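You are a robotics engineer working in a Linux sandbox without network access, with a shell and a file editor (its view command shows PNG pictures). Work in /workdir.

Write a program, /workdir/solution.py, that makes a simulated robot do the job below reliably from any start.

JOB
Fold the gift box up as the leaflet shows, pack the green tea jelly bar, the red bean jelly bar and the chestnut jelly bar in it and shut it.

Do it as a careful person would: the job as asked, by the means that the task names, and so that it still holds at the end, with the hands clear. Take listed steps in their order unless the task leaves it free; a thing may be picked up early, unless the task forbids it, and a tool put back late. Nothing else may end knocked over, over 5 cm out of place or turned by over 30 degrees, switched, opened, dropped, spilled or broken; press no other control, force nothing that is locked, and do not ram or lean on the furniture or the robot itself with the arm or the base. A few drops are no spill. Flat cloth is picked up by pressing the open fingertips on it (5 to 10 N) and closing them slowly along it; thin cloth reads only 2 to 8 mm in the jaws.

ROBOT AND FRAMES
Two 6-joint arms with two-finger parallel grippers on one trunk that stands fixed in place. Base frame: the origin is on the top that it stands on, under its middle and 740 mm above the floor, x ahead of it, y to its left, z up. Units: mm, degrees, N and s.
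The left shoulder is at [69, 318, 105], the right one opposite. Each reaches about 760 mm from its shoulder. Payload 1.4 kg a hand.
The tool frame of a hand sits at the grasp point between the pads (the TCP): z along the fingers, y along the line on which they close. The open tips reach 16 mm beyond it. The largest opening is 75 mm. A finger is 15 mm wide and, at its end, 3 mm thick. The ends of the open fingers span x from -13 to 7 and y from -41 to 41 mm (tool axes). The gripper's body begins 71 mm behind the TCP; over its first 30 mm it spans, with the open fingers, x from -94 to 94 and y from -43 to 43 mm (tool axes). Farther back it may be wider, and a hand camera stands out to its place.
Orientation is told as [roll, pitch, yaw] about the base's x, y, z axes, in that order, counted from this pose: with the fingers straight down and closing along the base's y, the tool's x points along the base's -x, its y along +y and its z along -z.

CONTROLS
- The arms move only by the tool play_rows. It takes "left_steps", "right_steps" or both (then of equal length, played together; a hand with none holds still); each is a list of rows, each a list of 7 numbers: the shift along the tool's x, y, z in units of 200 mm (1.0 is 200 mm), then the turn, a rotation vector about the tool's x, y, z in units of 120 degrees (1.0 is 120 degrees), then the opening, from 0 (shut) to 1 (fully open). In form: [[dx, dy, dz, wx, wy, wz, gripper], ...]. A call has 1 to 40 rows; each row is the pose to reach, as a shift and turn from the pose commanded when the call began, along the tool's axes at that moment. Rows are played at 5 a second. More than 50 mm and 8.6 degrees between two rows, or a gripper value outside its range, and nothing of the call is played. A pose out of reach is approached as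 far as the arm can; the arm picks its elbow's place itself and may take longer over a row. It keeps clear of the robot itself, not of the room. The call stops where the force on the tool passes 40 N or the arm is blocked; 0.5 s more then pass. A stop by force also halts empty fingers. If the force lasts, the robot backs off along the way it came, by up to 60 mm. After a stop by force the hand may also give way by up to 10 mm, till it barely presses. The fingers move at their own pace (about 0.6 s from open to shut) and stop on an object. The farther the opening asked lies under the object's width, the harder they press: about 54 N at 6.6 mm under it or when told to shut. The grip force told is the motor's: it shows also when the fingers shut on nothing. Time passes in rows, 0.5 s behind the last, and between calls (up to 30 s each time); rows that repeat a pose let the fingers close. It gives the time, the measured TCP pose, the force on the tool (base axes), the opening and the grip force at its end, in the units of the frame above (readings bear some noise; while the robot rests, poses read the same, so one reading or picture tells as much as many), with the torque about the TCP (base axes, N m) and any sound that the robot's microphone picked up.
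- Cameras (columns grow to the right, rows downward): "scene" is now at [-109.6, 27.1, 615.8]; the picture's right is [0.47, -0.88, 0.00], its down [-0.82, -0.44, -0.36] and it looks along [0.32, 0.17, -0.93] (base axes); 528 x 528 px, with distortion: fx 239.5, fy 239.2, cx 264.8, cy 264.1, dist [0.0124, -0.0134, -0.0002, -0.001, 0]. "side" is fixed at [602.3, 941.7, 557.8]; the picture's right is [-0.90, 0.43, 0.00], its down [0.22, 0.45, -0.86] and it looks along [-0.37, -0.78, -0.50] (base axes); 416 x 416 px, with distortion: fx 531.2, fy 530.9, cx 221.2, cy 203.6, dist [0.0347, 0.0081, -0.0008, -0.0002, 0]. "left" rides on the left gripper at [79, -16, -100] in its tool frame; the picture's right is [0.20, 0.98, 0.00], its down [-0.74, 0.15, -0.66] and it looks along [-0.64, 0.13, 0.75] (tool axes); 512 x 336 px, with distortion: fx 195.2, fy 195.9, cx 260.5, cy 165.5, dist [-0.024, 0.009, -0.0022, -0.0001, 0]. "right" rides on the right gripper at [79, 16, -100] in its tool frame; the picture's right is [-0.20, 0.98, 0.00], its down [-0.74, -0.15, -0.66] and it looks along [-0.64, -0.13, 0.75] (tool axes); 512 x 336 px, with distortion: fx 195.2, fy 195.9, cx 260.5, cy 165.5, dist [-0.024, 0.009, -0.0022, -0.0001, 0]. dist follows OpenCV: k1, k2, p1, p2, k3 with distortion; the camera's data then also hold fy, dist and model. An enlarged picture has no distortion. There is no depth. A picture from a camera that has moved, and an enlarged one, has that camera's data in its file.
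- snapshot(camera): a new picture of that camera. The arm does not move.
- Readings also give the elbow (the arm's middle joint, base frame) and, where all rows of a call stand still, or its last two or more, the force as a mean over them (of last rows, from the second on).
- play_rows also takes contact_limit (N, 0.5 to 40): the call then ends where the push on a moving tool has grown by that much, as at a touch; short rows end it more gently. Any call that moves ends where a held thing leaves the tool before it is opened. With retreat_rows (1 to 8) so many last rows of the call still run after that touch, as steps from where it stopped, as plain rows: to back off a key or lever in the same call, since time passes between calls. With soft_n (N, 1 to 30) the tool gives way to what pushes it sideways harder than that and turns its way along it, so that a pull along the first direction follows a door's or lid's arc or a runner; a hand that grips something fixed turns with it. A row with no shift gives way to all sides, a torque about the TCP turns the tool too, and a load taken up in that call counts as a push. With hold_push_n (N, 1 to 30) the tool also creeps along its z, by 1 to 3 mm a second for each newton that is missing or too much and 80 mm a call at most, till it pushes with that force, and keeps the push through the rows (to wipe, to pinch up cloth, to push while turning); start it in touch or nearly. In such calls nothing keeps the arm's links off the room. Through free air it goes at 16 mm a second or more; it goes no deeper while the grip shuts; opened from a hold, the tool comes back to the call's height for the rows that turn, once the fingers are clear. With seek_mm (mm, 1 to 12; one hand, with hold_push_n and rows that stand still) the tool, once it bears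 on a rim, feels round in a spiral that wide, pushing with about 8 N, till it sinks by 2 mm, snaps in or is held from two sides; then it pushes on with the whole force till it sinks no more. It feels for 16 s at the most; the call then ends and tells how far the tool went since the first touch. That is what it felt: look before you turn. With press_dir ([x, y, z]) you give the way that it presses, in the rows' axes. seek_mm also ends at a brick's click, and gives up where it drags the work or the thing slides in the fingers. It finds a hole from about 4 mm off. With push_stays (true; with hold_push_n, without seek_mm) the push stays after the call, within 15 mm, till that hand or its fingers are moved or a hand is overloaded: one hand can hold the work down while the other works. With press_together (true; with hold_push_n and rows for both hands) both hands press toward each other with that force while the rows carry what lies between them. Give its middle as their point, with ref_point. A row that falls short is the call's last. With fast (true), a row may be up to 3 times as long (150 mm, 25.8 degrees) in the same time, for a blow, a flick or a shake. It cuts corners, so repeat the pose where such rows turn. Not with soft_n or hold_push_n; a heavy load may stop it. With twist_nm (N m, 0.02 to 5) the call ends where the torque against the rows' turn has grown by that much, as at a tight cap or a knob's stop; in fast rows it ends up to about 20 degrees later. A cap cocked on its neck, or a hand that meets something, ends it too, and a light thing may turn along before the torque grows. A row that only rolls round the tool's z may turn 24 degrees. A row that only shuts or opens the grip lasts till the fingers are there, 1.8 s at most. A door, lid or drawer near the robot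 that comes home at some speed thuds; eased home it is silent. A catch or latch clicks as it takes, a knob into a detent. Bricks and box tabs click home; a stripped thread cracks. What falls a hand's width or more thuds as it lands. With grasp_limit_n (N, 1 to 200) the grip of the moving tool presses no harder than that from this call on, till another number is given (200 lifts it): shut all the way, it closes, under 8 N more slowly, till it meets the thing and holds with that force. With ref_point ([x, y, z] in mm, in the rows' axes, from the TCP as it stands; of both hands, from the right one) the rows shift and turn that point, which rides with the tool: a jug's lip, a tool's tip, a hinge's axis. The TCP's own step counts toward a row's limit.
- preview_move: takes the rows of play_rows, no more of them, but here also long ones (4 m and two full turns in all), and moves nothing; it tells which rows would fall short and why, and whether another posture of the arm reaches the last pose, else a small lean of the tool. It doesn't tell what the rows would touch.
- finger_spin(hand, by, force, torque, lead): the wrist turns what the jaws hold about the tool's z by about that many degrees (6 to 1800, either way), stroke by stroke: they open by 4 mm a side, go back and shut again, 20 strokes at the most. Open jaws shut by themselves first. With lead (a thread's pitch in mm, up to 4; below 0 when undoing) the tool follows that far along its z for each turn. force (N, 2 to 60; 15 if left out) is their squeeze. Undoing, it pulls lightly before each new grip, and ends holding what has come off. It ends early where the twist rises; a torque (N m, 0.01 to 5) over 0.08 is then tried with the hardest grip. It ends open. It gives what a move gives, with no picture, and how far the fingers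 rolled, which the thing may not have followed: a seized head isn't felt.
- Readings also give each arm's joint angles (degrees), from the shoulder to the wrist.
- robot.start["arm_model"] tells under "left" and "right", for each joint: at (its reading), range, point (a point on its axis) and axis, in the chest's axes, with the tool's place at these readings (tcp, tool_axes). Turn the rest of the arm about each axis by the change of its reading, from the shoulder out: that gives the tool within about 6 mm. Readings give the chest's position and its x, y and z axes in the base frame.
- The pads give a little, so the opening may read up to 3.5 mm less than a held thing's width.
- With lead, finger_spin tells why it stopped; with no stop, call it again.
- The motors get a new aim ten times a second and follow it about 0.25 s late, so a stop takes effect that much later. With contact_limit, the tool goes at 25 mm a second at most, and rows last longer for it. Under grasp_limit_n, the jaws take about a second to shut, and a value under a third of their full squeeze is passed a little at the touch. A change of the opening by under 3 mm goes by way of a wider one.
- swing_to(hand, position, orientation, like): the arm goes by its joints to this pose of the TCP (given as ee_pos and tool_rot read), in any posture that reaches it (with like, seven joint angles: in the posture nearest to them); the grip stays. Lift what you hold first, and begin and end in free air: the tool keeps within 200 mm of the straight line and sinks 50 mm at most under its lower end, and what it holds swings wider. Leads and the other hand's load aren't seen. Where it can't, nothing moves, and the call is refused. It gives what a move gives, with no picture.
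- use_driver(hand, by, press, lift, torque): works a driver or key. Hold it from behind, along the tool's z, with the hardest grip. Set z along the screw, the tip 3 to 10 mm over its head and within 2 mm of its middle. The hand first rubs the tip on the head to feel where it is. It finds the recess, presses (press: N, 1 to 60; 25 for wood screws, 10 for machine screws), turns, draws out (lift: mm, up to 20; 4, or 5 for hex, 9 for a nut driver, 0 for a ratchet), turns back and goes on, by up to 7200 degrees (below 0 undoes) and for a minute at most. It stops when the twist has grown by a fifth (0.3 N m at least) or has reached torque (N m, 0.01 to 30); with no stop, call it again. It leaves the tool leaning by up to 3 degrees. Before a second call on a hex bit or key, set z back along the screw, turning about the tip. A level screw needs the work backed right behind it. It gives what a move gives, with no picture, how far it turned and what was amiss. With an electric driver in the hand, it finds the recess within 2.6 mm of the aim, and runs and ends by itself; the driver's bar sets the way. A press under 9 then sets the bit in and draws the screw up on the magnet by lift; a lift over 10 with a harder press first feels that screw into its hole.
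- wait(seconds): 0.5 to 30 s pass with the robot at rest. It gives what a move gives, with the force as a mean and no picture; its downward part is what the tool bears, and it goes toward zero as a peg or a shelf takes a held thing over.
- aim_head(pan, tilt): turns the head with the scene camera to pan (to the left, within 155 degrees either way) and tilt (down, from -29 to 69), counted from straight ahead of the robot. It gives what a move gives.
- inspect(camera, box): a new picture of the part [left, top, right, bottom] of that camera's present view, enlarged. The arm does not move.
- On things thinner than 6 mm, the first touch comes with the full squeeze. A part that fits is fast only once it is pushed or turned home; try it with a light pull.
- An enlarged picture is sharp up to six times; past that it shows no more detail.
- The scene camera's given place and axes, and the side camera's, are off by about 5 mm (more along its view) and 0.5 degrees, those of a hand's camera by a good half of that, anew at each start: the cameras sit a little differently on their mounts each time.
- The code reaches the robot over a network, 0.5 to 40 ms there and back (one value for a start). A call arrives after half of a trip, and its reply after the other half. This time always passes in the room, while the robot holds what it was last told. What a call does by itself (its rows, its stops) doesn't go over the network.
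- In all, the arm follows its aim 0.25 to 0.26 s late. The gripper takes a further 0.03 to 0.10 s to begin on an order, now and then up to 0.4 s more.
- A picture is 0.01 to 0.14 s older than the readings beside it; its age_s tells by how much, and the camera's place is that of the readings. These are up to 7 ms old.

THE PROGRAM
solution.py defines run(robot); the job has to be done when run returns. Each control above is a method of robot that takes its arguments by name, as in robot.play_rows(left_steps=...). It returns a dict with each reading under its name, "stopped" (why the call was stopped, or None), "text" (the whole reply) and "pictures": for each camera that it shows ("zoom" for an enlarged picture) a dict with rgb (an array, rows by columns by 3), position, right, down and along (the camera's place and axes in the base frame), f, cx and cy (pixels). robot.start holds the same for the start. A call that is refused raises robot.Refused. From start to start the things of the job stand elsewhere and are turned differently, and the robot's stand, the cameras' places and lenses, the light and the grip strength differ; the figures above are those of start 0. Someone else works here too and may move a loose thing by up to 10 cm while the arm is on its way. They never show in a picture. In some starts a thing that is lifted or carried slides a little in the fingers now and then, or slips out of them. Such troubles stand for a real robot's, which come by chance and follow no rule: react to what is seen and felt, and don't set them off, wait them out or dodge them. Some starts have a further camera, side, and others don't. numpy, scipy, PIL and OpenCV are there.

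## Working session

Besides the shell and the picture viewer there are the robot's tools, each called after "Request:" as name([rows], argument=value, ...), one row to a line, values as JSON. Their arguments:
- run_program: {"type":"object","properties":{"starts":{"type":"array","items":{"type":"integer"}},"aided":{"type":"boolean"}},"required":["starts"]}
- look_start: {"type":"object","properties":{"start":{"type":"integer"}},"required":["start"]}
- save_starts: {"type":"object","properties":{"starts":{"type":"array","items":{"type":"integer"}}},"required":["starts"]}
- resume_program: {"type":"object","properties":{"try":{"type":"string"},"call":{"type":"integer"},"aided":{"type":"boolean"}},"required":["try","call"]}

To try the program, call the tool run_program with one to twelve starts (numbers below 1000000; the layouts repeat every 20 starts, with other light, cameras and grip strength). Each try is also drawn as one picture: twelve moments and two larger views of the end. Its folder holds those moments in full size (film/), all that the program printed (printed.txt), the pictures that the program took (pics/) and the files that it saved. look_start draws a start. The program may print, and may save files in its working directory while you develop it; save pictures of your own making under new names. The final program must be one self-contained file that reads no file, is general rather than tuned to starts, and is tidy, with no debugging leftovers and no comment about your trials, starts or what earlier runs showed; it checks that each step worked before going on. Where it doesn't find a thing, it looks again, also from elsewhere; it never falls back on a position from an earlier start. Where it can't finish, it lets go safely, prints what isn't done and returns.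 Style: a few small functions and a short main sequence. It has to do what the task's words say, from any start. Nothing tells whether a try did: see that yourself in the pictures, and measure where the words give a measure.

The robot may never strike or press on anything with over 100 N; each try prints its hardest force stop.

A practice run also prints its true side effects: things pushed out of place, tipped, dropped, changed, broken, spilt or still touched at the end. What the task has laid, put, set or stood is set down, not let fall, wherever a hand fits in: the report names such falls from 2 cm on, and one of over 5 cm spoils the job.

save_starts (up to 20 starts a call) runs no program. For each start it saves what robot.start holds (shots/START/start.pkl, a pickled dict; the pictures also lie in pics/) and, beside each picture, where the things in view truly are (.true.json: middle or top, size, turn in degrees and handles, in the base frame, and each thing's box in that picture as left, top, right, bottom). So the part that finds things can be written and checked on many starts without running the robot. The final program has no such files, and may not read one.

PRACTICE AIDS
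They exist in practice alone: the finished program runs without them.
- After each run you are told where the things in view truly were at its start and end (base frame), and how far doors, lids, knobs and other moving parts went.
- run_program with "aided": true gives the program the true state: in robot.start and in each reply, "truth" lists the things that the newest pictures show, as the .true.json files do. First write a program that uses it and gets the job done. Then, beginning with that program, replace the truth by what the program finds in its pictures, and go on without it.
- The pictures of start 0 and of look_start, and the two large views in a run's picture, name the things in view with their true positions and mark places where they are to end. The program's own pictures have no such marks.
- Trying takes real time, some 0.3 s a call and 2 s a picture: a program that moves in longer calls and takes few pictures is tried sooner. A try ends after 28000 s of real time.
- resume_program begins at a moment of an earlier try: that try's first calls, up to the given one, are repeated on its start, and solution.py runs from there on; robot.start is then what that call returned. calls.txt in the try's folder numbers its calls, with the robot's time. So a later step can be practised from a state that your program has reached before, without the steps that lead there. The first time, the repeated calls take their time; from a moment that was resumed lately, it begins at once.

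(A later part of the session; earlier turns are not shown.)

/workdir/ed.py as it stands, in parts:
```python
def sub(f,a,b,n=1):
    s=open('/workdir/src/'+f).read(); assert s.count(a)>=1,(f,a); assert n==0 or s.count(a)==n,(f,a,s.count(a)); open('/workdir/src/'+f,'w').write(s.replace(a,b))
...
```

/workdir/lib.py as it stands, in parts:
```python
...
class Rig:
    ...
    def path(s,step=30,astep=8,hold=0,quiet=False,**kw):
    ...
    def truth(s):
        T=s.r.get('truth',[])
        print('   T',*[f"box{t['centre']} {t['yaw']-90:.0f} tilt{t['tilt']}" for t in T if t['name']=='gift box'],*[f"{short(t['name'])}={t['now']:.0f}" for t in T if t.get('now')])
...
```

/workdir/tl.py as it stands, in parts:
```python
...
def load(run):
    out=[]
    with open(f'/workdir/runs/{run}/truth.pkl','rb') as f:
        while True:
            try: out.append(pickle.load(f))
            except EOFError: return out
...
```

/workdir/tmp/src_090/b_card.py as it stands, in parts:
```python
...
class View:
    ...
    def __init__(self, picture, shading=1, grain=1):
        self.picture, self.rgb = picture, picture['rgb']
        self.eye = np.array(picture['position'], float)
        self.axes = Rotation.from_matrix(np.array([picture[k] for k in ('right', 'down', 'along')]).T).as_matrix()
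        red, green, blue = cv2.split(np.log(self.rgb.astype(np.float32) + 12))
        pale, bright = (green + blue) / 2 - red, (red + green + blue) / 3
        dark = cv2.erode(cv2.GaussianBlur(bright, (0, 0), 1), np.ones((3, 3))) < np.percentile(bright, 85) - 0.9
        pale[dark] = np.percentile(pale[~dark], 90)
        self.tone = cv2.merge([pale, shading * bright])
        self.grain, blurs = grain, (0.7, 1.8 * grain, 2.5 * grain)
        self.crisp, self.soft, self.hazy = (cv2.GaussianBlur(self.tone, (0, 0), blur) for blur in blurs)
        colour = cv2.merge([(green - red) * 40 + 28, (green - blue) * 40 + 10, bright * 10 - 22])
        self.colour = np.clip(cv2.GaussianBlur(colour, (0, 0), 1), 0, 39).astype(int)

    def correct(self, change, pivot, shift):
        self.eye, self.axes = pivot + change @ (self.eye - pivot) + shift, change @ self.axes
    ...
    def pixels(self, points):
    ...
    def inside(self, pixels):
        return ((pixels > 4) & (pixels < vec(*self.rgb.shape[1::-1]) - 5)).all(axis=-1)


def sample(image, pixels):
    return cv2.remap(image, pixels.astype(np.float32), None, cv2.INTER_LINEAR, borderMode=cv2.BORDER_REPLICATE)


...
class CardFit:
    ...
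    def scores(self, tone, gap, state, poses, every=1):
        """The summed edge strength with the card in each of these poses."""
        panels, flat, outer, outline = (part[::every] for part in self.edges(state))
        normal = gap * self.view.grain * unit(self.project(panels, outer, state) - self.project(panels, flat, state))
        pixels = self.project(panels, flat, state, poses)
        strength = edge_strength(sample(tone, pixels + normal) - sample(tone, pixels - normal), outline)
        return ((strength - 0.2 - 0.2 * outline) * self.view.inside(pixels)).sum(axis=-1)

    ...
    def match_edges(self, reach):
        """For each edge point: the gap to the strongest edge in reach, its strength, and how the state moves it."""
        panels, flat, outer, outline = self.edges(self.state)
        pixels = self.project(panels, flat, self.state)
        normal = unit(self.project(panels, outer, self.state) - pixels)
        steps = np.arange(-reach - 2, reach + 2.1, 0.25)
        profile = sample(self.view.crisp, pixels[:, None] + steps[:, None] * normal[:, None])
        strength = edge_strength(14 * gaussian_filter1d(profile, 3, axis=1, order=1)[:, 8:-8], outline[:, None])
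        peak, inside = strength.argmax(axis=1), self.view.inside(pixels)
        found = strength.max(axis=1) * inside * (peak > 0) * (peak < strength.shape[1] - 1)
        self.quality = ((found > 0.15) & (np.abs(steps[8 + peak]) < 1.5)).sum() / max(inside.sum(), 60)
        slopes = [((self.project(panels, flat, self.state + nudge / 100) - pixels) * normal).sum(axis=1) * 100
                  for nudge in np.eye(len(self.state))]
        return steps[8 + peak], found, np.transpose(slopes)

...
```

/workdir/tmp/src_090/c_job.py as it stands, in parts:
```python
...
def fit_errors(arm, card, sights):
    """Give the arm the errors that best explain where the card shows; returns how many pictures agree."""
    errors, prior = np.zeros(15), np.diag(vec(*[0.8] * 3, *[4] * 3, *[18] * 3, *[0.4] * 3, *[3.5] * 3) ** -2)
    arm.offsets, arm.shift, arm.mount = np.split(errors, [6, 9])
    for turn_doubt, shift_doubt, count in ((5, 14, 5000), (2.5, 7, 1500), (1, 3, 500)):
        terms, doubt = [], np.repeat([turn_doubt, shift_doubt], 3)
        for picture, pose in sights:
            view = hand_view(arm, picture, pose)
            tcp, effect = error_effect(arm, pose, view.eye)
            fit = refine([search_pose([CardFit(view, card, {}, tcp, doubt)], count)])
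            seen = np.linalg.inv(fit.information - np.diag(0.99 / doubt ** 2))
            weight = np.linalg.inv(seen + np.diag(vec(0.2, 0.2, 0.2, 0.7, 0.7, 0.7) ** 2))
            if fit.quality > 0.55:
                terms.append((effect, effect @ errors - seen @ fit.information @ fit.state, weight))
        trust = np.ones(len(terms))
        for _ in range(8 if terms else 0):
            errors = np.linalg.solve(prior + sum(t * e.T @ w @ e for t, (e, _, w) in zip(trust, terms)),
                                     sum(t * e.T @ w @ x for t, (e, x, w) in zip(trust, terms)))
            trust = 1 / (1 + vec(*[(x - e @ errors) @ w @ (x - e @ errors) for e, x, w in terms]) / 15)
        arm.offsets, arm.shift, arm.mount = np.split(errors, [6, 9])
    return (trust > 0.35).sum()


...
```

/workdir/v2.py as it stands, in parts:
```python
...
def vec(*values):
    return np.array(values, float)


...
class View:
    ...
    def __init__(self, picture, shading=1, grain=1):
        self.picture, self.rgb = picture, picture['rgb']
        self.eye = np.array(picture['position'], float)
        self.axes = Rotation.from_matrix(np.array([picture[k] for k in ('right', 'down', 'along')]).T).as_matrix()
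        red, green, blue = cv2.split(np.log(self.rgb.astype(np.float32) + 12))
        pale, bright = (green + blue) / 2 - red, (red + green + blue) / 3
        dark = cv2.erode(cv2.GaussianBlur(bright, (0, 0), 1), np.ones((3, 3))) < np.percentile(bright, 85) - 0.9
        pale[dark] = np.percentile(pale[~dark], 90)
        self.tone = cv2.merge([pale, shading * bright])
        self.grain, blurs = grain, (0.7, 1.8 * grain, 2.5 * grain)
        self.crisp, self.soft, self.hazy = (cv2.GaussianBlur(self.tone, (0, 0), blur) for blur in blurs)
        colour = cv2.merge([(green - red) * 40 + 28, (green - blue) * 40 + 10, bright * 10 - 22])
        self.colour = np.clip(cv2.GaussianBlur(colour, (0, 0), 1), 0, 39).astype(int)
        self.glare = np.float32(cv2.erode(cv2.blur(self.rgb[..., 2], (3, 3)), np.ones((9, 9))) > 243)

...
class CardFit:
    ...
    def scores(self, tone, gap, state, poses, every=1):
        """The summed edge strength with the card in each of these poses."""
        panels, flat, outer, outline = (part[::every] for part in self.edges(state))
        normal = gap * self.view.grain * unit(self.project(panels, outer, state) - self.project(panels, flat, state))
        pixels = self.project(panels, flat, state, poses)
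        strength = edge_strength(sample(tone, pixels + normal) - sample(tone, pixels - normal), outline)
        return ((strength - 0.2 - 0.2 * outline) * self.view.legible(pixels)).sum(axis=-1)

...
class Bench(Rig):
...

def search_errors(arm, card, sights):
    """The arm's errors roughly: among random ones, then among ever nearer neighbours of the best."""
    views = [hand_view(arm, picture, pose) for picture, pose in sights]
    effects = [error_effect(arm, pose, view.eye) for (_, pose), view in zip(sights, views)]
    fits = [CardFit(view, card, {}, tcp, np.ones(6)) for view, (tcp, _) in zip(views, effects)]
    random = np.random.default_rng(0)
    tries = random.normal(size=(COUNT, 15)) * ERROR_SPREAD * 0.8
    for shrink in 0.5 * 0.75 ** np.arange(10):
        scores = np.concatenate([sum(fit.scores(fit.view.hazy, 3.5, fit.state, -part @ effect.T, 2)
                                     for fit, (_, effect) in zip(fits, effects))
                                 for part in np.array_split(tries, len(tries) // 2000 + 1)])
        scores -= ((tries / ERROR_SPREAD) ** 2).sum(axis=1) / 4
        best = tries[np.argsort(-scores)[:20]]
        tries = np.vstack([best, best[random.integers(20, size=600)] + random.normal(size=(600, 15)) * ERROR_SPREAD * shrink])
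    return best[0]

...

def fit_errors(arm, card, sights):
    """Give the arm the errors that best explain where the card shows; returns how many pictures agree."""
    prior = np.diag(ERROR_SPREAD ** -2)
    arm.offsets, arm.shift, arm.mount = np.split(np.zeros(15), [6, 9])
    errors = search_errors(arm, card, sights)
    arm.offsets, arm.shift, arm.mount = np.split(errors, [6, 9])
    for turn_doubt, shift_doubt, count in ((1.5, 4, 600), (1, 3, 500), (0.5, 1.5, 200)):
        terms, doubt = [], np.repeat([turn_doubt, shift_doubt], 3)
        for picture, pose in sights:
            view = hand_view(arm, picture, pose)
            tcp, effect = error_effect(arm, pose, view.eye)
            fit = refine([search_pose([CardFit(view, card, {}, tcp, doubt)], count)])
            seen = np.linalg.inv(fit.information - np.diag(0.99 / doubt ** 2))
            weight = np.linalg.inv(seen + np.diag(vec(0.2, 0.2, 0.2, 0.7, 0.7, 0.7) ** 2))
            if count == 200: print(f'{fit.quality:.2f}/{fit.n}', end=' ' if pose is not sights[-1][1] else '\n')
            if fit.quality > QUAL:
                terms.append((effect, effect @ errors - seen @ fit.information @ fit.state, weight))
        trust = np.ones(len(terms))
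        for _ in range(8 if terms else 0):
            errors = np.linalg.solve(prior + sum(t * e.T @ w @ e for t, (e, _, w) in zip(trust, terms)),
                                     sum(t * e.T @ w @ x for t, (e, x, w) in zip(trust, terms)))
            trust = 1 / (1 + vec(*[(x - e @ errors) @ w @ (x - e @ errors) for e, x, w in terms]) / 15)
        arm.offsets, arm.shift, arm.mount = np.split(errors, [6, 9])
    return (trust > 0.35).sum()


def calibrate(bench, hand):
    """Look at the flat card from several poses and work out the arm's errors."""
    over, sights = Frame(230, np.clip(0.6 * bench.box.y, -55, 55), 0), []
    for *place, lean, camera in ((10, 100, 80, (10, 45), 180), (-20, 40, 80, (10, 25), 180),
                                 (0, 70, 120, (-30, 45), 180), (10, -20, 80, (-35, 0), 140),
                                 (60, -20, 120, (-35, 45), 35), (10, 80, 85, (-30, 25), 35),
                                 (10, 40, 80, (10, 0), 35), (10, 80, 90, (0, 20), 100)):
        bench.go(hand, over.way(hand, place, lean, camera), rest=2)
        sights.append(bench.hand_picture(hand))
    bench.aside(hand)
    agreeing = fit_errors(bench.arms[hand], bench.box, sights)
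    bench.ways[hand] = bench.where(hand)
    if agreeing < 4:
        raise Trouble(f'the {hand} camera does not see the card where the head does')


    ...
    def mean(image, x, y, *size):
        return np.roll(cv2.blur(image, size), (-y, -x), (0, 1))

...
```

```bash
cd /workdir; cat tl.py; cat runs/093_start92/printed.txt | tail -8; grep -n -i "reach" runs/093_start92/calls.txt | head; sed -n 205,232p runs/093_start92/calls.txt | cut -c1-200; python3 - <<'E'
import pickle
f=open('/workdir/runs/093_start92/truth.pkl','rb')
while True:
    try: n,c,names,truth,r,w=pickle.load(f)
    except EOFError: break
    if 'out of reach' in r['text']: print(n,c,names,r['text'][:900], w['left'])
E
```

```text
import pickle,sys,numpy as np
np.set_printoptions(precision=0,suppress=True,linewidth=200)
def load(run):
    out=[]
    with open(f'/workdir/runs/{run}/truth.pkl','rb') as f:
        while True:
            try: out.append(pickle.load(f))
            except EOFError: return out
if __name__=='__main__':
    run,a,b=sys.argv[1],int(sys.argv[2]),int(sys.argv[3]); what=sys.argv[4:]
    for n,c,names,T,r,W in load(run):
        if not(a<=n<=b and c=='play_rows'): continue
        T={t['name']:t for t in T}; o=[]
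        for w in what:
            if w in 'LR': h={'L':'left','R':'right'}[w]; o.append(f"{w}{W[h][0]}F{np.array(r[h+'_force'])}w{r[h+'_gripper_width']:.0f}")
            else:
                t=T.get({'box':'gift box','tray':'sweets tray'}.get(w,'gift box '+w))
                o.append('-' if not t else f"{w}={t['now']:.0f}" if 'now' in t else f"{w}{np.r_[t['centre'],t['yaw']+90*(w=='box'),t.get('tilt',0)]}")
        print(n,names[0],*o,(r['stopped'] or '')[:30])
6@134 (271,1,-0) 87 75 0 =88 =88
7@153 (271,1,-0) 90 88 0 =90 =90 =90
8@179 !#189 stopped in row 10 (left hand): the held thing left the tool; the comma
 !#191 stopped in row 2 (left hand): the held thing left the tool; the comman
 (272,-0,0) 89 89 -0 =90 =90 =90
9@204 (272,-0,0) 90 89 -0
10@208The green tea bar is looked for again: a pose was out of reach
 (272,-0,0) 90 89 -0The box is folded, packed and shut.
205 485.4 s play_rows
206 485.5 s snapshot
207 485.5 s snapshot
208 485.6 s inspect
209 491.6 s play_rows
210 491.6 s snapshot
211 495.3 s play_rows
212 495.3 s snapshot
213 499.0 s play_rows
214 499.0 s snapshot
215 505.2 s play_rows
216 505.2 s snapshot
217 511.5 s play_rows
218 511.6 s snapshot
219 514.5 s play_rows
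220 515.5 s play_rows
221 516.2 s play_rows
222 519.6 s play_rows
223 519.6 s snapshot
224 523.2 s play_rows
225 523.3 s snapshot
226 526.9 s play_rows
227 526.9 s snapshot
228 529.8 s play_rows
229 533.8 s play_rows
230 534.9 s play_rows
231 537.3 s play_rows
232 539.0 s play_rows
219 play_rows ['pick_bar:1189', 'lay_bar:1212'] clock: 514.5
left_ee_pos: [163.1, 423.7, 94.6]
left_tool_rot: [15.8, -21.9, -56.9]
left_force: [-0.8, 2.2, 0.6]
left_moment: [0.02, -0.05, 0.01]
left_gripper_width: 56.3
left_grip_force: 0.0
left_joint angles: [-64.5, -34.3, 0.0, 135.7, 75.6, 63.3, -117.6]
left_elbow: [5.1, 184.1, 323.0]
left hand out of reach, approached as far as the arm can: row 8 (row 8: joint 6 at its end (1 is at the shoulder); short by 1.0 mm and 7.0 degrees)
right_ee_pos: [292.4, -252.0, 122.2]
right_tool_rot: [21.5, -3.7, 13.5]
right_force: [1.1, 0.3, 0.1]
right_moment: [0.0, 0.0, -0.02]
right_gripper_width: 0.0
right_grip_force: 39.7
right_joint angles: [-0.7, 2.2, 0.0, 105.0, 74.7, 68.3, -15.2]
right_elbow: [89.9, -300.0, 369.1]
left joints allow a turn about the tool's z of: [0.0, -230.0]
chest position: [0.0, -0.0, 105.0]
chest axes: [[1.0, 0.0, 0.0], [0.0, 1.0, 0.0], [0.0, 0.0, 1.0]]
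head pan, tilt: [0.1, 6 (array([167.1157386 , 410.35325059,  73.89454945]), array([[-0.48147291,  0.78895201,  0.38175721],
       [ 0.80843585,  0.56800871, -0.15426467],
       [-0.33854884,  0.23435195, -0.91129789]]))
221 play_rows ['open_hand:780', 'pack:1261'] clock: 516.2
left_ee_pos: [161.3, 422.4, 98.3]
left_tool_rot: [15.4, -21.9, -56.6]
left_force: [0.8, -0.2, -1.6]
left_moment: [0.02, -0.02, 0.01]
left_gripper_width: 56.3
left_grip_force: 0.0
left_joint angles: [-64.7, -34.4, 0.0, 134.9, 76.9, 63.5, -117.7]
left_elbow: [4.9, 183.0, 322.9]
left hand out of reach, approached as far as the arm can: row 1 (row 1: joint 6 at its end (1 is at the shoulder); short by 8.0 mm and 0.0 degrees)
right_ee_pos: [292.4, -252.0, 122.2]
right_tool_rot: [21.5, -3.7, 13.5]
right_force: [0.0, 0.8, 0.1]
right_moment: [-0.03, -0.01, 0.01]
right_gripper_width: 0.0
right_grip_force: 39.1
right_joint angles: [-0.7, 2.2, 0.0, 105.0, 74.7, 68.3, -15.2]
right_elbow: [89.9, -300.0, 369.1]
left joints allow a turn about the tool's z of: [0.0, -240.0]
chest position: [0.0, -0.0, 105.0]
chest axes: [[1.0, 0.0, 0.0], [0.0, 1.0, 0.0], [0.0, 0.0, 1.0]]
head pan, tilt: [0. (array([165.26983606, 409.01197969,  77.6122579 ]), array([[-0.4853526 ,  0.78875814,  0.37721805],
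       [ 0.805992  ,  0.57084092, -0.15658081],
       [-0.33883589,  0.22803783, -0.91279187]]))
```

```bash
cd /workdir; cat runs/090_start91/printed.txt; python3 - <<'E'
from PIL import Image
import glob, numpy as np, cv2
rows=[]
for d in glob.glob('runs/0[6-9]*'):
    fs=sorted(glob.glob(f'{d}/pics/*_zoom.png'))
    if len(fs)<2: continue
    im=np.array(Image.open(fs[1]).convert('RGB'))
    rows.append(((cv2.erode(cv2.blur(im[...,2],(3,3)),np.ones((9,9)))>243).mean(), np.percentile(im[...,2],95), d))
for r in sorted(rows)[::-1][:8]: print(r)
E
```

```text
Trying to lock the right side: the tabs do not click; the right side stands at -0 degrees; the right rim stands at 0 degrees; the right lining stands at 0 degrees
Trying to lock the left side: the tabs do not click; the left side stands at 12 degrees; the left rim stands at 0 degrees; the left lining stands at 0 degrees
The box is folded, packed and shut.
(np.float64(0.0), np.float64(172.0), 'runs/090_start159')
(np.float64(0.0), np.float64(168.0), 'runs/074_start43')
(np.float64(0.0), np.float64(157.0), 'runs/084_start60')
(np.float64(0.0), np.float64(157.0), 'runs/062_start7')
(np.float64(0.0), np.float64(153.0), 'runs/088_start139')
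(np.float64(0.0), np.float64(152.0), 'runs/085_start71')
(np.float64(0.0), np.float64(152.0), 'runs/063_start10')
(np.float64(0.0), np.float64(150.0), 'runs/073_start54')
```

```bash
cd /workdir; cat runs/093_start91/printed.txt; echo; diff <(cut -d' ' -f1-4 runs/090_start91/calls.txt | head -200) <(cut -d' ' -f1-4 runs/093_start91/calls.txt | head -200) | head -20; ls runs/090_start91/pics/*zoom.png | tr '\n' ' '; sed -n 150,215p runs/090_start91/calls.txt | tr '\n' ';'
```

```text
0@2 cal [-1.3 -0.6  1.1  6.1 -1.5 -1.1] [31.  0. -6.] 8
 cal [-0.7  0.1  0.4  1.9  0.8 -1. ] [ 8.  3. -5.] 7
 (205,119,-160) -1 -0 -1 (205,120,-160) -1 -1 -0
1@48 (205,120,-160) -1 -1 -0
2@52 (280,63,-161) -0 0 -1 (279,63,-160) 89 -0 0 =89
3@77 (248,2,-68) 88 0 -0 (245,1,-0) 87 0 -0 (245,1,-0) 87 0 -1
4@100 (244,0,-1) 88 90 2 =90
5@113 (275,1,0) 87 75 1 =89 =89
6@133 (276,2,1) 88 74 1 =87 =88
7@152 (277,2,1) 90 89 0 =89 =90 =90
8@178 !#189 stopped in row 2 (left hand): the held thing left the tool; the comman
 (277,2,1) 91 89 0 =90 =90 =90
9@202 (277,2,1) 91 89 -0
10@206 !#213 stopped in row 3 (left hand): the held thing left the tool; the comman
The green tea bar is looked for again: stopped in row 3 (left hand): the held thing left the tool; the commanded pose is now the measured one
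 (278,2,1) 90 89 -0The box is folded, packed and shut.

1c1
< 1 1.5 s aim_head
---
> 1 1.6 s aim_head
4,200c4,200
< 4 2.5 s inspect
< 5 5.2 s inspect
< 6 7.3 s play_rows
< 7 7.3 s inspect
< 8 10.3 s play_rows
< 9 10.4 s inspect
< 10 14.4 s play_rows
< 11 14.4 s snapshot
< 12 15.9 s play_rows
< 13 15.9 s snapshot
< 14 18.3 s play_rows
< 15 18.3 s snapshot
< 16 21.2 s play_rows
< 17 21.2 s snapshot
< 18 25.0 s play_rows
runs/090_start91/pics/004_zoom.png runs/090_start91/pics/005_zoom.png runs/090_start91/pics/008_zoom.png runs/090_start91/pics/010_zoom.png runs/090_start91/pics/053_zoom.png runs/090_start91/pics/058_zoom.png runs/090_start91/pics/063_zoom.png runs/090_start91/pics/076_zoom.png runs/090_start91/pics/095_zoom.png runs/090_start91/pics/108_zoom.png runs/090_start91/pics/118_zoom.png runs/090_start91/pics/122_zoom.png runs/090_start91/pics/138_zoom.png runs/090_start91/pics/161_zoom.png runs/090_start91/pics/183_zoom.png runs/090_start91/pics/220_zoom.png runs/090_start91/pics/245_zoom.png runs/090_start91/pics/278_zoom.png runs/090_start91/pics/304_zoom.png runs/090_start91/pics/308_zoom.png runs/090_start91/pics/339_zoom.png runs/090_start91/pics/369_zoom.png runs/090_start91/pics/390_zoom.png runs/090_start91/pics/394_zoom.png runs/090_start91/pics/411_zoom.png runs/090_start91/pics/427_zoom.png runs/090_start91/pics/445_zoom.png runs/090_start91/pics/456_zoom.png runs/090_start91/pics/467_zoom.png runs/090_start91/pics/476_zoom.png 150 345.3 s snapshot;151 345.4 s snapshot;152 345.4 s inspect;153 361.6 s play_rows;154 362.7 s play_rows;155 364.0 s play_rows;156 365.4 s play_rows;157 367.7 s play_rows;158 370.3 s play_rows;159 372.0 s play_rows;160 373.7 s play_rows;161 374.7 s play_rows;162 376.4 s play_rows;163 379.6 s play_rows;164 382.4 s play_rows;165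 384.9 s play_rows;166 385.9 s play_rows;167 387.2 s play_rows;168 388.5 s play_rows;169 390.4 s play_rows;170 392.2 s play_rows;171 394.0 s play_rows;172 395.3 s play_rows;173 397.4 s play_rows;174 400.1 s play_rows;175 402.6 s play_rows;176 404.0 s play_rows;177 406.3 s play_rows;178 408.2 s play_rows;179 409.6 s play_rows;180 410.7 s play_rows;181 412.0 s play_rows;182 413.1 s play_rows;183 416.9 s play_rows;184 416.9 s snapshot;185 416.9 s snapshot;186 417.0 s inspect;187 432.2 s play_rows;188 433.3 s play_rows;189 434.7 s play_rows;190 436.0 s play_rows;191 438.1 s play_rows;192 439.3 s play_rows;193 441.0 s play_rows;194 444.2 s play_rows;195 447.0 s play_rows;196 449.6 s play_rows;197 450.5 s play_rows;198 451.8 s play_rows;199 453.1 s play_rows;200 455.1 s play_rows;201 456.8 s play_rows;202 458.5 s play_rows;203 459.4 s play_rows;204 461.2 s play_rows;205 462.1 s play_rows;206 465.8 s play_rows;207 465.9 s snapshot;208 465.9 s snapshot;209 465.9 s inspect;210 481.9 s play_rows;211 483.0 s play_rows;212 484.4 s play_rows;213 485.7 s play_rows;214 487.8 s play_rows;215 489.0 s play_rows;
```

```bash
cd /workdir; python3 - <<'E'
import glob, numpy as np, tl
np.set_printoptions(precision=0,suppress=True)
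fs=sorted(glob.glob('runs/*/truth.pkl')); print(len(fs))
for f in fs:
    run=f.split('/')[1]; last={}
    try: D=tl.load(run)
    except Exception as e: print(run,'bad'); continue
    prevW=None
    for n,c,names,T,r,W in D:
        for t in T:
            if 'centre' not in t or 'now' in t: continue
            p=np.array(t['centre'],float); nm=t['name']
            if nm in last:
                q,m,W0=last[nm]
                d=np.linalg.norm(p-q)
                near=min(np.linalg.norm(w[h][0]-x) for w in (W,W0) for h in w for x in (p,q))
                if d>12 and near>(200 if nm=='gift box' else 70) and n-m<4: print(run,n,m,names[0],nm,q,p,f'near {near:.0f}')
            last[nm]=p,n,W
E
grep -h -v "^The box is folded" runs/08[45]_*/printed.txt runs/090_*/printed.txt | grep -o -E "(Trying to|The [a-z ]+ bar is).*" | cut -c1-170 | sort | uniq -c
```

```text
12
086_start72 319 318 slide:792 chestnut jelly bar [276.  30.  11.] [269.  -7.  11.] near 81
086_start75 309 308 slide:792 chestnut jelly bar [275.  32.  11.] [266.  -5.  11.] near 77
086_start79 54 53 slide:792 red bean jelly bar [121. 160.  13.] [-81. 152.  13.] near 108
086_start79 54 53 slide:792 sweets tray [121. 160.   6.] [-81. 152.   6.] near 108
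086_start79 220 219 slide:792 red bean jelly bar [-81. 152.  13.] [199. 160.  14.] near 107
086_start79 220 219 slide:792 chestnut jelly bar [-153.  147.   13.] [127. 152.  14.] near 128
086_start79 220 219 slide:792 sweets tray [-81. 152.   6.] [198. 160.   7.] near 107
086_start99 54 53 slide:792 red bean jelly bar [121. 160.  13.] [-77. 156.  13.] near 107
086_start99 54 53 slide:792 chestnut jelly bar [ 49. 156.  13.] [-149.  152.   13.] near 75
086_start99 54 53 slide:792 sweets tray [121. 161.   6.] [-77. 156.   6.] near 107
086_start99 219 218 slide:792 red bean jelly bar [-78. 157.  13.] [193. 164.  13.] near 107
086_start99 219 218 slide:792 chestnut jelly bar [-150.  153.   13.] [122. 157.  13.] near 127
086_start99 219 218 slide:792 sweets tray [-78. 158.   6.] [193. 164.   6.] near 107
087_start119 54 53 slide:792 red bean jelly bar [121. 162.  13.] [-87. 155.  13.] near 115
087_start119 54 53 slide:792 chestnut jelly bar [ 49. 157.  13.] [-159.  151.   13.] near 71
087_start119 54 53 slide:792 sweets tray [121. 162.   6.] [-87. 155.   6.] near 115
087_start119 223 222 slide:792 red bean jelly bar [-87. 155.  13.] [190. 159.  14.] near 115
087_start119 223 222 slide:792 chestnut jelly bar [-159.  151.   13.] [119. 153.  14.] near 123
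087_start119 223 222 slide:792 sweets tray [-87. 155.   6.] [190. 159.   7.] near 115
087_start119 342 341 slide:792 sweets tray [180. 156.   6.] [133. 158.   6.] near 74
087_start119 354 353 slide:792 green tea jelly bar [ 254. -139.   11.] [243. -83.  13.] near 78
087_start119 354 353 slide:792 chestnut jelly bar [254. -57.  11.] [257.  -2.  12.] near 73
087_start119 384 383 slide:792 chestnut jelly bar [258.   7.  11.] [246.  13.  11.] near 115
087_start119 388 387 fold_wing:1278 red bean jelly bar [253. -30.  11.] [262. -40.  11.] near 89
087_start119 388 387 fold_wing:1278 chestnut jelly bar [247.  12.  11.] [259.   2.  11.] near 117
087_start119 399 398 slide:792 chestnut jelly bar [250.   3.  11.] [209.   9.  11.] near 105
087_start139 54 53 slide:792 red bean jelly bar [120. 162.  13.] [-85. 149.  13.] near 110
087_start139 54 53 slide:792 sweets tray [120. 162.   6.] [-85. 149.   6.] near 110
087_start139 220 219 slide:792 red bean jelly bar [-85. 149.  13.] [193. 162.  14.] near 113
087_start139 220 219 slide:792 chestnut jelly bar [-157.  143.   13.] [121. 154.  14.] near 120
087_start139 220 219 slide:792 sweets tray [-85. 149.   6.] [193. 162.   7.] near 112
087_start99 54 53 slide:792 red bean jelly bar [121. 161.  13.] [-76. 157.  13.] near 106
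087_start99 54 53 slide:792 chestnut jelly bar [ 49. 156.  13.] [-148.  153.   13.] near 75
087_start99 54 53 slide:792 sweets tray [121. 161.   6.] [-77. 157.   6.] near 106
087_start99 219 218 slide:792 red bean jelly bar [-77. 160.  13.] [193. 165.  13.] near 107
087_start99 219 218 slide:792 chestnut jelly bar [-149.  155.   13.] [121. 159.  13.] near 125
087_start99 219 218 slide:792 sweets tray [-78. 160.   6.] [193. 165.   6.] near 107
087_start99 319 318 pinch_front:780 green tea jelly bar [ 259. -124.   11.] [ 267. -145.   11.] near 118
087_start99 319 318 pinch_front:780 red bean jelly bar [255. -78.  11.] [ 263. -100.   11.] near 85
087_start99 319 318 pinch_front:780 chestnut jelly bar [255. -31.  11.] [264. -54.  11.] near 72
087_start99 321 320 slide:792 green tea jelly bar [ 269. -141.   12.] [254. -96.  13.] near 95
087_start99 321 320 slide:792 red bean jelly bar [262. -97.  12.] [254. -51.  13.] near 73
087_start99 321 320 slide:792 chestnut jelly bar [262. -50.  12.] [260.  -5.  12.] near 78
087_start99 328 327 let_go:764 green tea jelly bar [249. -97.  13.] [229. -84.  11.] near 120
087_start99 328 327 let_go:764 red bean jelly bar [250. -52.  13.] [239. -40.  11.] near 86
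087_start99 329 328 let_go:765 green tea jelly bar [229. -84.  11.] [221. -75.  11.] near 119
087_start99 336 335 slide:792 green tea jelly bar [226. -81.  11.] [262. -73.  13.] near 126
087_start99 336 335 slide:792 red bean jelly bar [238. -38.  11.] [261. -28.  12.] near 91
087_start99 336 335 slide:792 chestnut jelly bar [257.   5.  11.] [267.  18.  12.] near 74
088_start139 323 322 slide:792 green tea jelly bar [ 256. -141.   11.] [247. -85.  11.] near 86
088_start139 323 322 slide:792 red bean jelly bar [257. -99.  11.] [254. -45.  11.] near 72
088_start139 323 322 slide:792 chestnut jelly bar [256. -56.  11.] [258.  -1.  11.] near 77
088_start139 355 354 slide:792 red bean jelly bar [255. -37.  11.] [225. -30.  11.] near 73
088_start139 355 354 slide:792 chestnut jelly bar [248.   6.  11.] [214.  13.  11.] near 110
089_start99 327 326 slide:792 green tea jelly bar [228. -80.  11.] [262. -73.  12.] near 123
089_start99 327 326 slide:792 red bean jelly bar [241. -37.  11.] [262. -27.  12.] near 90
089_start99 327 326 slide:792 chestnut jelly bar [260.   6.  11.] [266.  19.  11.] near 76
089_start99 346 345 slide:792 red bean jelly bar [267. -23.  11.] [251. -19.  11.] near 89
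089_start99 346 345 slide:792 chestnut jelly bar [269.  24.  11.] [244.  27.  11.] near 122
089_start99 362 361 slide:792 red bean jelly bar [251. -19.  11.] [217. -16.  11.] near 81
089_start99 362 361 slide:792 chestnut jelly bar [244.  26.  11.] [206.  29.  11.] near 121
      3 The green tea bar is looked for again: a pose was out of reach
      1 The green tea bar is looked for again: stopped in row 3 (left hand): the held thing left the tool; the commanded pose is now the measured one
      1 The green tea bar is looked for again: stopped in row 4 (left hand): the held thing left the tool; the commanded pose is now the measured one
      1 The red bean bar is looked for again: stopped in row 12 (left hand): the held thing left the tool; the commanded pose is now the measured one
      1 The red bean bar is looked for again: stopped in row 3 (left hand): the held thing left the tool; the commanded pose is now the measured one
      3 Trying to find the card and the tray: the right camera does not see the card where the head does
      1 Trying to fold the right wing: the right wing stands at 1 degrees
      1 Trying to lock the left side: the tabs do not click; the left side stands at 12 degrees; the left rim stands at 0 degrees; the left lining stands at 0 degrees
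      1 Trying to lock the right side: the right rim stands at 52 degrees; the right lining stands at 52 degrees
      1 Trying to lock the right side: the tabs do not click
      1 Trying to lock the right side: the tabs do not click; the right rim stands at 52 degrees; the right lining stands at 52 degrees
      1 Trying to lock the right side: the tabs do not click; the right side stands at -0 degrees; the right rim stands at 0 degrees; the right lining stands at 0 degrees
```

```bash
cd /workdir; python3 - <<'E'
from ed import sub
sub('b_card.py' if False else [f for f in __import__('os').listdir('src') if f.startswith('b_')][0], """        self.colour = np.clip(cv2.GaussianBlur(colour, (0, 0), 1), 0, 39).astype(int)
""", """        self.colour = np.clip(cv2.GaussianBlur(colour, (0, 0), 1), 0, 39).astype(int)
        self.glare = np.float32(cv2.erode(cv2.blur(self.rgb[..., 2], (3, 3)), np.ones((9, 9))) > 243)
""")
E
ls src; python3 - <<'E'
import sys; sys.path.insert(0,'/workdir')
from ed import sub
sub('b_card.py', """        return ((pixels > 4) & (pixels < vec(*self.rgb.shape[1::-1]) - 5)).all(axis=-1)
""", """        return ((pixels > 4) & (pixels < vec(*self.rgb.shape[1::-1]) - 5)).all(axis=-1)

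    def legible(self, pixels):
        \"\"\"Which of these rows of pixels lie inside the picture and are not washed out.\"\"\"
        return self.inside(pixels) & (sample(self.glare, pixels) < 0.5)
""")
sub('b_card.py', "* self.view.inside(pixels)).sum(axis=-1)", "* self.view.legible(pixels)).sum(axis=-1)")
sub('b_card.py', "peak, inside = strength.argmax(axis=1), self.view.inside(pixels)", "peak, legible = strength.argmax(axis=1), self.view.legible(pixels[None])[0]")
sub('b_card.py', "strength.max(axis=1) * inside *", "strength.max(axis=1) * legible *")
sub('b_card.py', "max(inside.sum(), 60)", "max(legible.sum(), 60)")
sub('c_job.py', "if fit.quality > 0.55:", "if fit.quality > 0.45:")
E
./mk.sh; export OMP_NUM_THREADS=1 OPENBLAS_NUM_THREADS=1
R=$(ls -d runs/*/cal0.pkl | cut -d/ -f2 | grep -v -E "073_start4[24]|074_start(48|50)")
(python3 over.py sol 0.39 $R > tmp/o1.txt &  python3 over.py sol 0 $R > tmp/o2.txt; wait); cat tmp/o1.txt tmp/o2.txt
```

```text
a_core.py
b_card.py
c_job.py
d_walls.py
e_bars.py
f_lid.py
g_run.py
062_start10 gain 2.3 n 5 err mean 2.2 max 3.9 [ 0.4  0.2 -2. ] 9s
062_start16 gain 2.6 n 6 err mean 3.5 max 4.0 [-0.1  1.1 -3.3] 8s
062_start3 gain 2.7 n 3 err mean 17.9 max 24.5 [ -1.9   8.2 -15.2] 7s
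062_start7 gain 3.1 n 2 err mean 67.1 max 74.1 [-29.4  55.5  22.6] 9s
066_start20 gain 2.6 n 4 err mean 11.8 max 14.1 [-8.7  7.2 -2.8] 9s
066_start22 gain 2.4 n 5 err mean 2.6 max 3.6 [ 0.4  0.7 -2.4] 9s
066_start25 gain 2.3 n 3 err mean 18.8 max 19.1 [-13.3  11.4  -6.6] 8s
066_start27 gain 2.4 n 2 err mean 9.1 max 12.7 [ 1.1  3.5 -8.2] 9s
072_start42 gain 2.1 n 5 err mean 1.7 max 2.5 [-0.3  0.  -1.4] 8s
072_start44 gain 2.4 n 5 err mean 4.5 max 6.9 [ 0.7  2.2 -3.6] 7s
072_start49 gain 2.1 n 0 err mean 61.1 max 67.9 [ -1.3 -44.9 -41. ] 4s
072_start51 gain 2.4 n 4 err mean 4.8 max 7.0 [ 0.2  2.4 -3.9] 5s
072_start53 gain 2.3 n 2 err mean 16.7 max 20.4 [ -2.6   1.3 -16. ] 9s
072_start56 gain 2.2 n 3 err mean 19.5 max 23.7 [-10.5  -6.7 -14.7] 9s
073_start41 gain 2.6 n 4 err mean 24.8 max 26.9 [-16.9   6.1 -17. ] 10s
073_start46 gain 2.2 n 5 err mean 7.4 max 11.0 [ 2.   2.9 -5.9] 8s
073_start48 gain 2.3 n 2 err mean 18.4 max 25.7 [  3.1  -2.1 -17.6] 10s
073_start50 gain 2.5 n 6 err mean 1.8 max 2.3 [ 0.3  0.7 -1.7] 10s
073_start54 gain 2.1 n 6 err mean 4.5 max 5.7 [ 0.1  1.  -4.3] 9s
074_start43 gain 2.2 n 7 err mean 2.8 max 4.0 [ 0.4 -0.2 -2.7] 9s
074_start45 gain 2.2 n 4 err mean 27.9 max 35.8 [  3.    0.7 -27.5] 7s
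074_start47 gain 3.1 n 4 err mean 4.7 max 6.6 [ 0.3  3.3 -3.2] 6s
074_start59 gain 2.6 n 5 err mean 5.6 max 6.7 [ 0.2  2.9 -4.7] 6s
093_start90 6 [0.8 0.3 0.6 2.6 0.6 3.6] [ 9.  3. -7.] [ 0.3 -0.1 -0.  -2.3  1.3 -0.8]
093_start91 gain 2.7 n 2 err mean 63.5 max 71.9 [-28.   52.3  21.7] 6s
093_start92 gain 2.5 n 2 err mean 32.5 max 38.3 [ -9.8 -25.1 -17.2] 6s
062_start10 gain 1.0 n 8 err mean 0.1 max 0.1 [ 0. -0.  0.] 7s
062_start16 gain 1.0 n 8 err mean 0.1 max 0.1 [-0.  -0.1  0. ] 8s
062_start3 gain 1.0 n 8 err mean 0.4 max 0.5 [ 0.2 -0.   0.3] 7s
062_start7 gain 1.0 n 8 err mean 0.0 max 0.0 [ 0.  0. -0.] 8s
066_start20 gain 1.0 n 7 err mean 0.0 max 0.1 [ 0. -0. -0.] 9s
066_start22 gain 1.0 n 8 err mean 0.0 max 0.0 [-0.  0.  0.] 8s
066_start25 gain 1.0 n 8 err mean 0.5 max 0.6 [ 0.3 -0.1  0.4] 8s
066_start27 gain 1.0 n 8 err mean 0.5 max 0.5 [ 0.3 -0.1  0.3] 8s
072_start42 gain 1.0 n 8 err mean 0.0 max 0.0 [ 0.  0. -0.] 8s
072_start44 gain 1.0 n 8 err mean 0.0 max 0.0 [-0. -0. -0.] 9s
072_start49 gain 1.0 n 8 err mean 0.0 max 0.1 [-0. -0.  0.] 6s
072_start51 gain 1.0 n 8 err mean 0.0 max 0.0 [-0.  0.  0.] 5s
072_start53 gain 1.0 n 8 err mean 0.4 max 0.7 [-0.3  0.   0.1] 6s
072_start56 gain 1.0 n 8 err mean 0.6 max 0.8 [ 0.3 -0.2  0.4] 8s
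073_start41 gain 1.0 n 8 err mean 0.4 max 0.7 [-0.3 -0.1 -0.2] 8s
073_start46 gain 1.0 n 8 err mean 0.0 max 0.0 [-0. -0.  0.] 8s
073_start48 gain 1.0 n 7 err mean 0.6 max 0.8 [ 0.5 -0.2  0.2] 9s
073_start50 gain 1.0 n 8 err mean 0.2 max 0.3 [-0.   0.1  0.2] 9s
073_start54 gain 1.0 n 8 err mean 0.1 max 0.1 [-0. -0.  0.] 8s
074_start43 gain 1.0 n 8 err mean 0.5 max 0.6 [ 0.3 -0.1  0.4] 8s
074_start45 gain 1.0 n 8 err mean 0.5 max 0.6 [ 0.3 -0.1  0.4] 9s
074_start47 gain 1.0 n 8 err mean 0.0 max 0.1 [0. 0. 0.] 7s
074_start59 gain 1.0 n 7 err mean 0.4 max 0.5 [ 0.1 -0.2 -0.3] 6s
093_start90 6 [0.8 0.3 0.6 2.6 0.6 3.6] [ 9.  3. -7.] [ 0.3 -0.1 -0.  -2.3  1.3 -0.8]
093_start91 gain 1.0 n 7 err mean 0.0 max 0.0 [0. 0. 0.] 5s
093_start92 gain 1.0 n 8 err mean 0.8 max 1.1 [ 0.6 -0.5  0.1] 8s
```

```bash
cd /workdir; python3 - <<'E'
s=open('sol.py').read()
g="        self.glare = np.float32(cv2.erode(cv2.blur(self.rgb[..., 2], (3, 3)), np.ones((9, 9))) > 243)\n"
s=s.replace(g,'').replace("        self.tone = cv2.merge([pale, shading * bright])\n", g+"        self.tone = cv2.merge([pale * (1 + 4 * self.glare.mean()), shading * bright])\n")
open('v3.py','w').write(s)
v2=open('v2.py').read()
new=v2[v2.index('def search_errors'):v2.index('def calibrate')]
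import re
new=re.sub(r"            if count == 200.*\n","",new)
open('v4.py','w').write(s[:s.index('def fit_errors')]+new+s[s.index('def calibrate'):])
E
export OMP_NUM_THREADS=1 OPENBLAS_NUM_THREADS=1
R=$(ls -d runs/*/cal0.pkl | cut -d/ -f2 | grep -v -E "073_start4[24]|074_start(48|50)")
(python3 over.py v3 0.39 $R > tmp/o1.txt &  python3 over.py v4 0.39 $R > tmp/o2.txt; wait); paste <(cut -c1-47 tmp/o1.txt) <(cut -d' ' -f4- tmp/o2.txt)
```

```text
062_start10 gain 2.3 n 7 err mean 1.7 max 2.4 [	n 8 err mean 0.9 max 1.8 [ 0.3 -0.1 -0.7] 6s
062_start16 gain 2.6 n 5 err mean 3.1 max 4.2 [	n 7 err mean 1.7 max 2.6 [ 0.1  0.2 -1.6] 6s
062_start3 gain 2.7 n 6 err mean 3.8 max 4.8 [ 	n 6 err mean 2.8 max 3.4 [ 0.2  1.1 -2.5] 6s
062_start7 gain 3.1 n 2 err mean 5.3 max 10.3 [	n 6 err mean 5.2 max 8.0 [ 0.5  2.6 -4.4] 7s
066_start20 gain 2.6 n 2 err mean 10.5 max 13.3	n 5 err mean 6.2 max 9.1 [-0.3  3.6 -4.4] 6s
066_start22 gain 2.4 n 6 err mean 3.6 max 5.7 [	n 7 err mean 1.5 max 1.8 [-0.3  0.2 -1.4] 6s
066_start25 gain 2.3 n 4 err mean 15.8 max 18.3	n 5 err mean 5.0 max 6.4 [ 0.3  2.  -4.6] 6s
066_start27 gain 2.4 n 5 err mean 5.6 max 6.7 [	n 7 err mean 3.8 max 5.7 [ 0.6  1.4 -3.4] 6s
072_start42 gain 2.1 n 5 err mean 2.8 max 4.4 [	n 5 err mean 1.9 max 2.8 [-0.2  0.1 -1.6] 6s
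072_start44 gain 2.4 n 4 err mean 4.5 max 6.9 [	n 7 err mean 3.9 max 6.4 [ 0.6  1.6 -3.2] 6s
072_start49 gain 2.1 n 2 err mean 53.8 max 62.7	n 4 err mean 5.1 max 7.1 [ 0.6  1.8 -4.6] 6s
072_start51 gain 2.4 n 3 err mean 7.6 max 11.4 	n 6 err mean 3.4 max 4.5 [ 0.4  0.8 -3. ] 6s
072_start53 gain 2.3 n 2 err mean 20.7 max 22.4	n 3 err mean 22.0 max 24.4 [-17.9  -8.  -10. ] 6s
072_start56 gain 2.2 n 2 err mean 9.3 max 11.0 	n 3 err mean 7.8 max 9.3 [-2.1  1.8 -7.2] 6s
073_start41 gain 2.6 n 2 err mean 10.9 max 14.9	n 4 err mean 33.4 max 34.9 [-32.4   6.4   5.1] 7s
073_start46 gain 2.2 n 5 err mean 3.4 max 4.1 [	n 6 err mean 2.9 max 3.6 [ 0.3  1.6 -2.3] 6s
073_start48 gain 2.3 n 4 err mean 6.6 max 10.0 	n 3 err mean 18.6 max 23.8 [ -5.4  -6.  -16.5] 16s
073_start50 gain 2.5 n 6 err mean 1.9 max 2.3 [	n 6 err mean 1.7 max 2.1 [ 0.3  0.6 -1.6] 7s
073_start54 gain 2.1 n 5 err mean 3.7 max 5.2 [	n 7 err mean 2.6 max 3.6 [ 0.3  0.3 -2.6] 7s
074_start43 gain 2.2 n 7 err mean 1.9 max 3.0 [	n 7 err mean 1.5 max 2.4 [ 0.4 -0.2 -1.4] 7s
074_start45 gain 2.2 n 3 err mean 14.0 max 15.2	n 6 err mean 3.5 max 4.6 [ 0.5  1.5 -3.1] 6s
074_start47 gain 3.1 n 4 err mean 4.4 max 6.6 [	n 6 err mean 3.7 max 5.6 [ 0.2  2.4 -2.6] 7s
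074_start59 gain 2.6 n 3 err mean 6.9 max 7.6 [	n 6 err mean 4.5 max 5.7 [ 0.2  1.5 -4.1] 6s
093_start90 6 [1.1 0.3 0.7 2.8 0.9 3.9] [10.  3	0.3 0.7 2.7 0.5 3.4] [ 8.  3. -6.] [ 0.3 -0.1 -0.  -2.6  1.3  0. ]
093_start91 gain 2.7 n 4 err mean 5.7 max 7.8 [	n 7 err mean 2.9 max 4.1 [-0.5 -0.3 -2.7] 6s
093_start92 gain 2.5 n 7 err mean 1.9 max 3.2 [	n 7 err mean 1.8 max 3.0 [ 1.1 -0.4 -1.1] 7s
```

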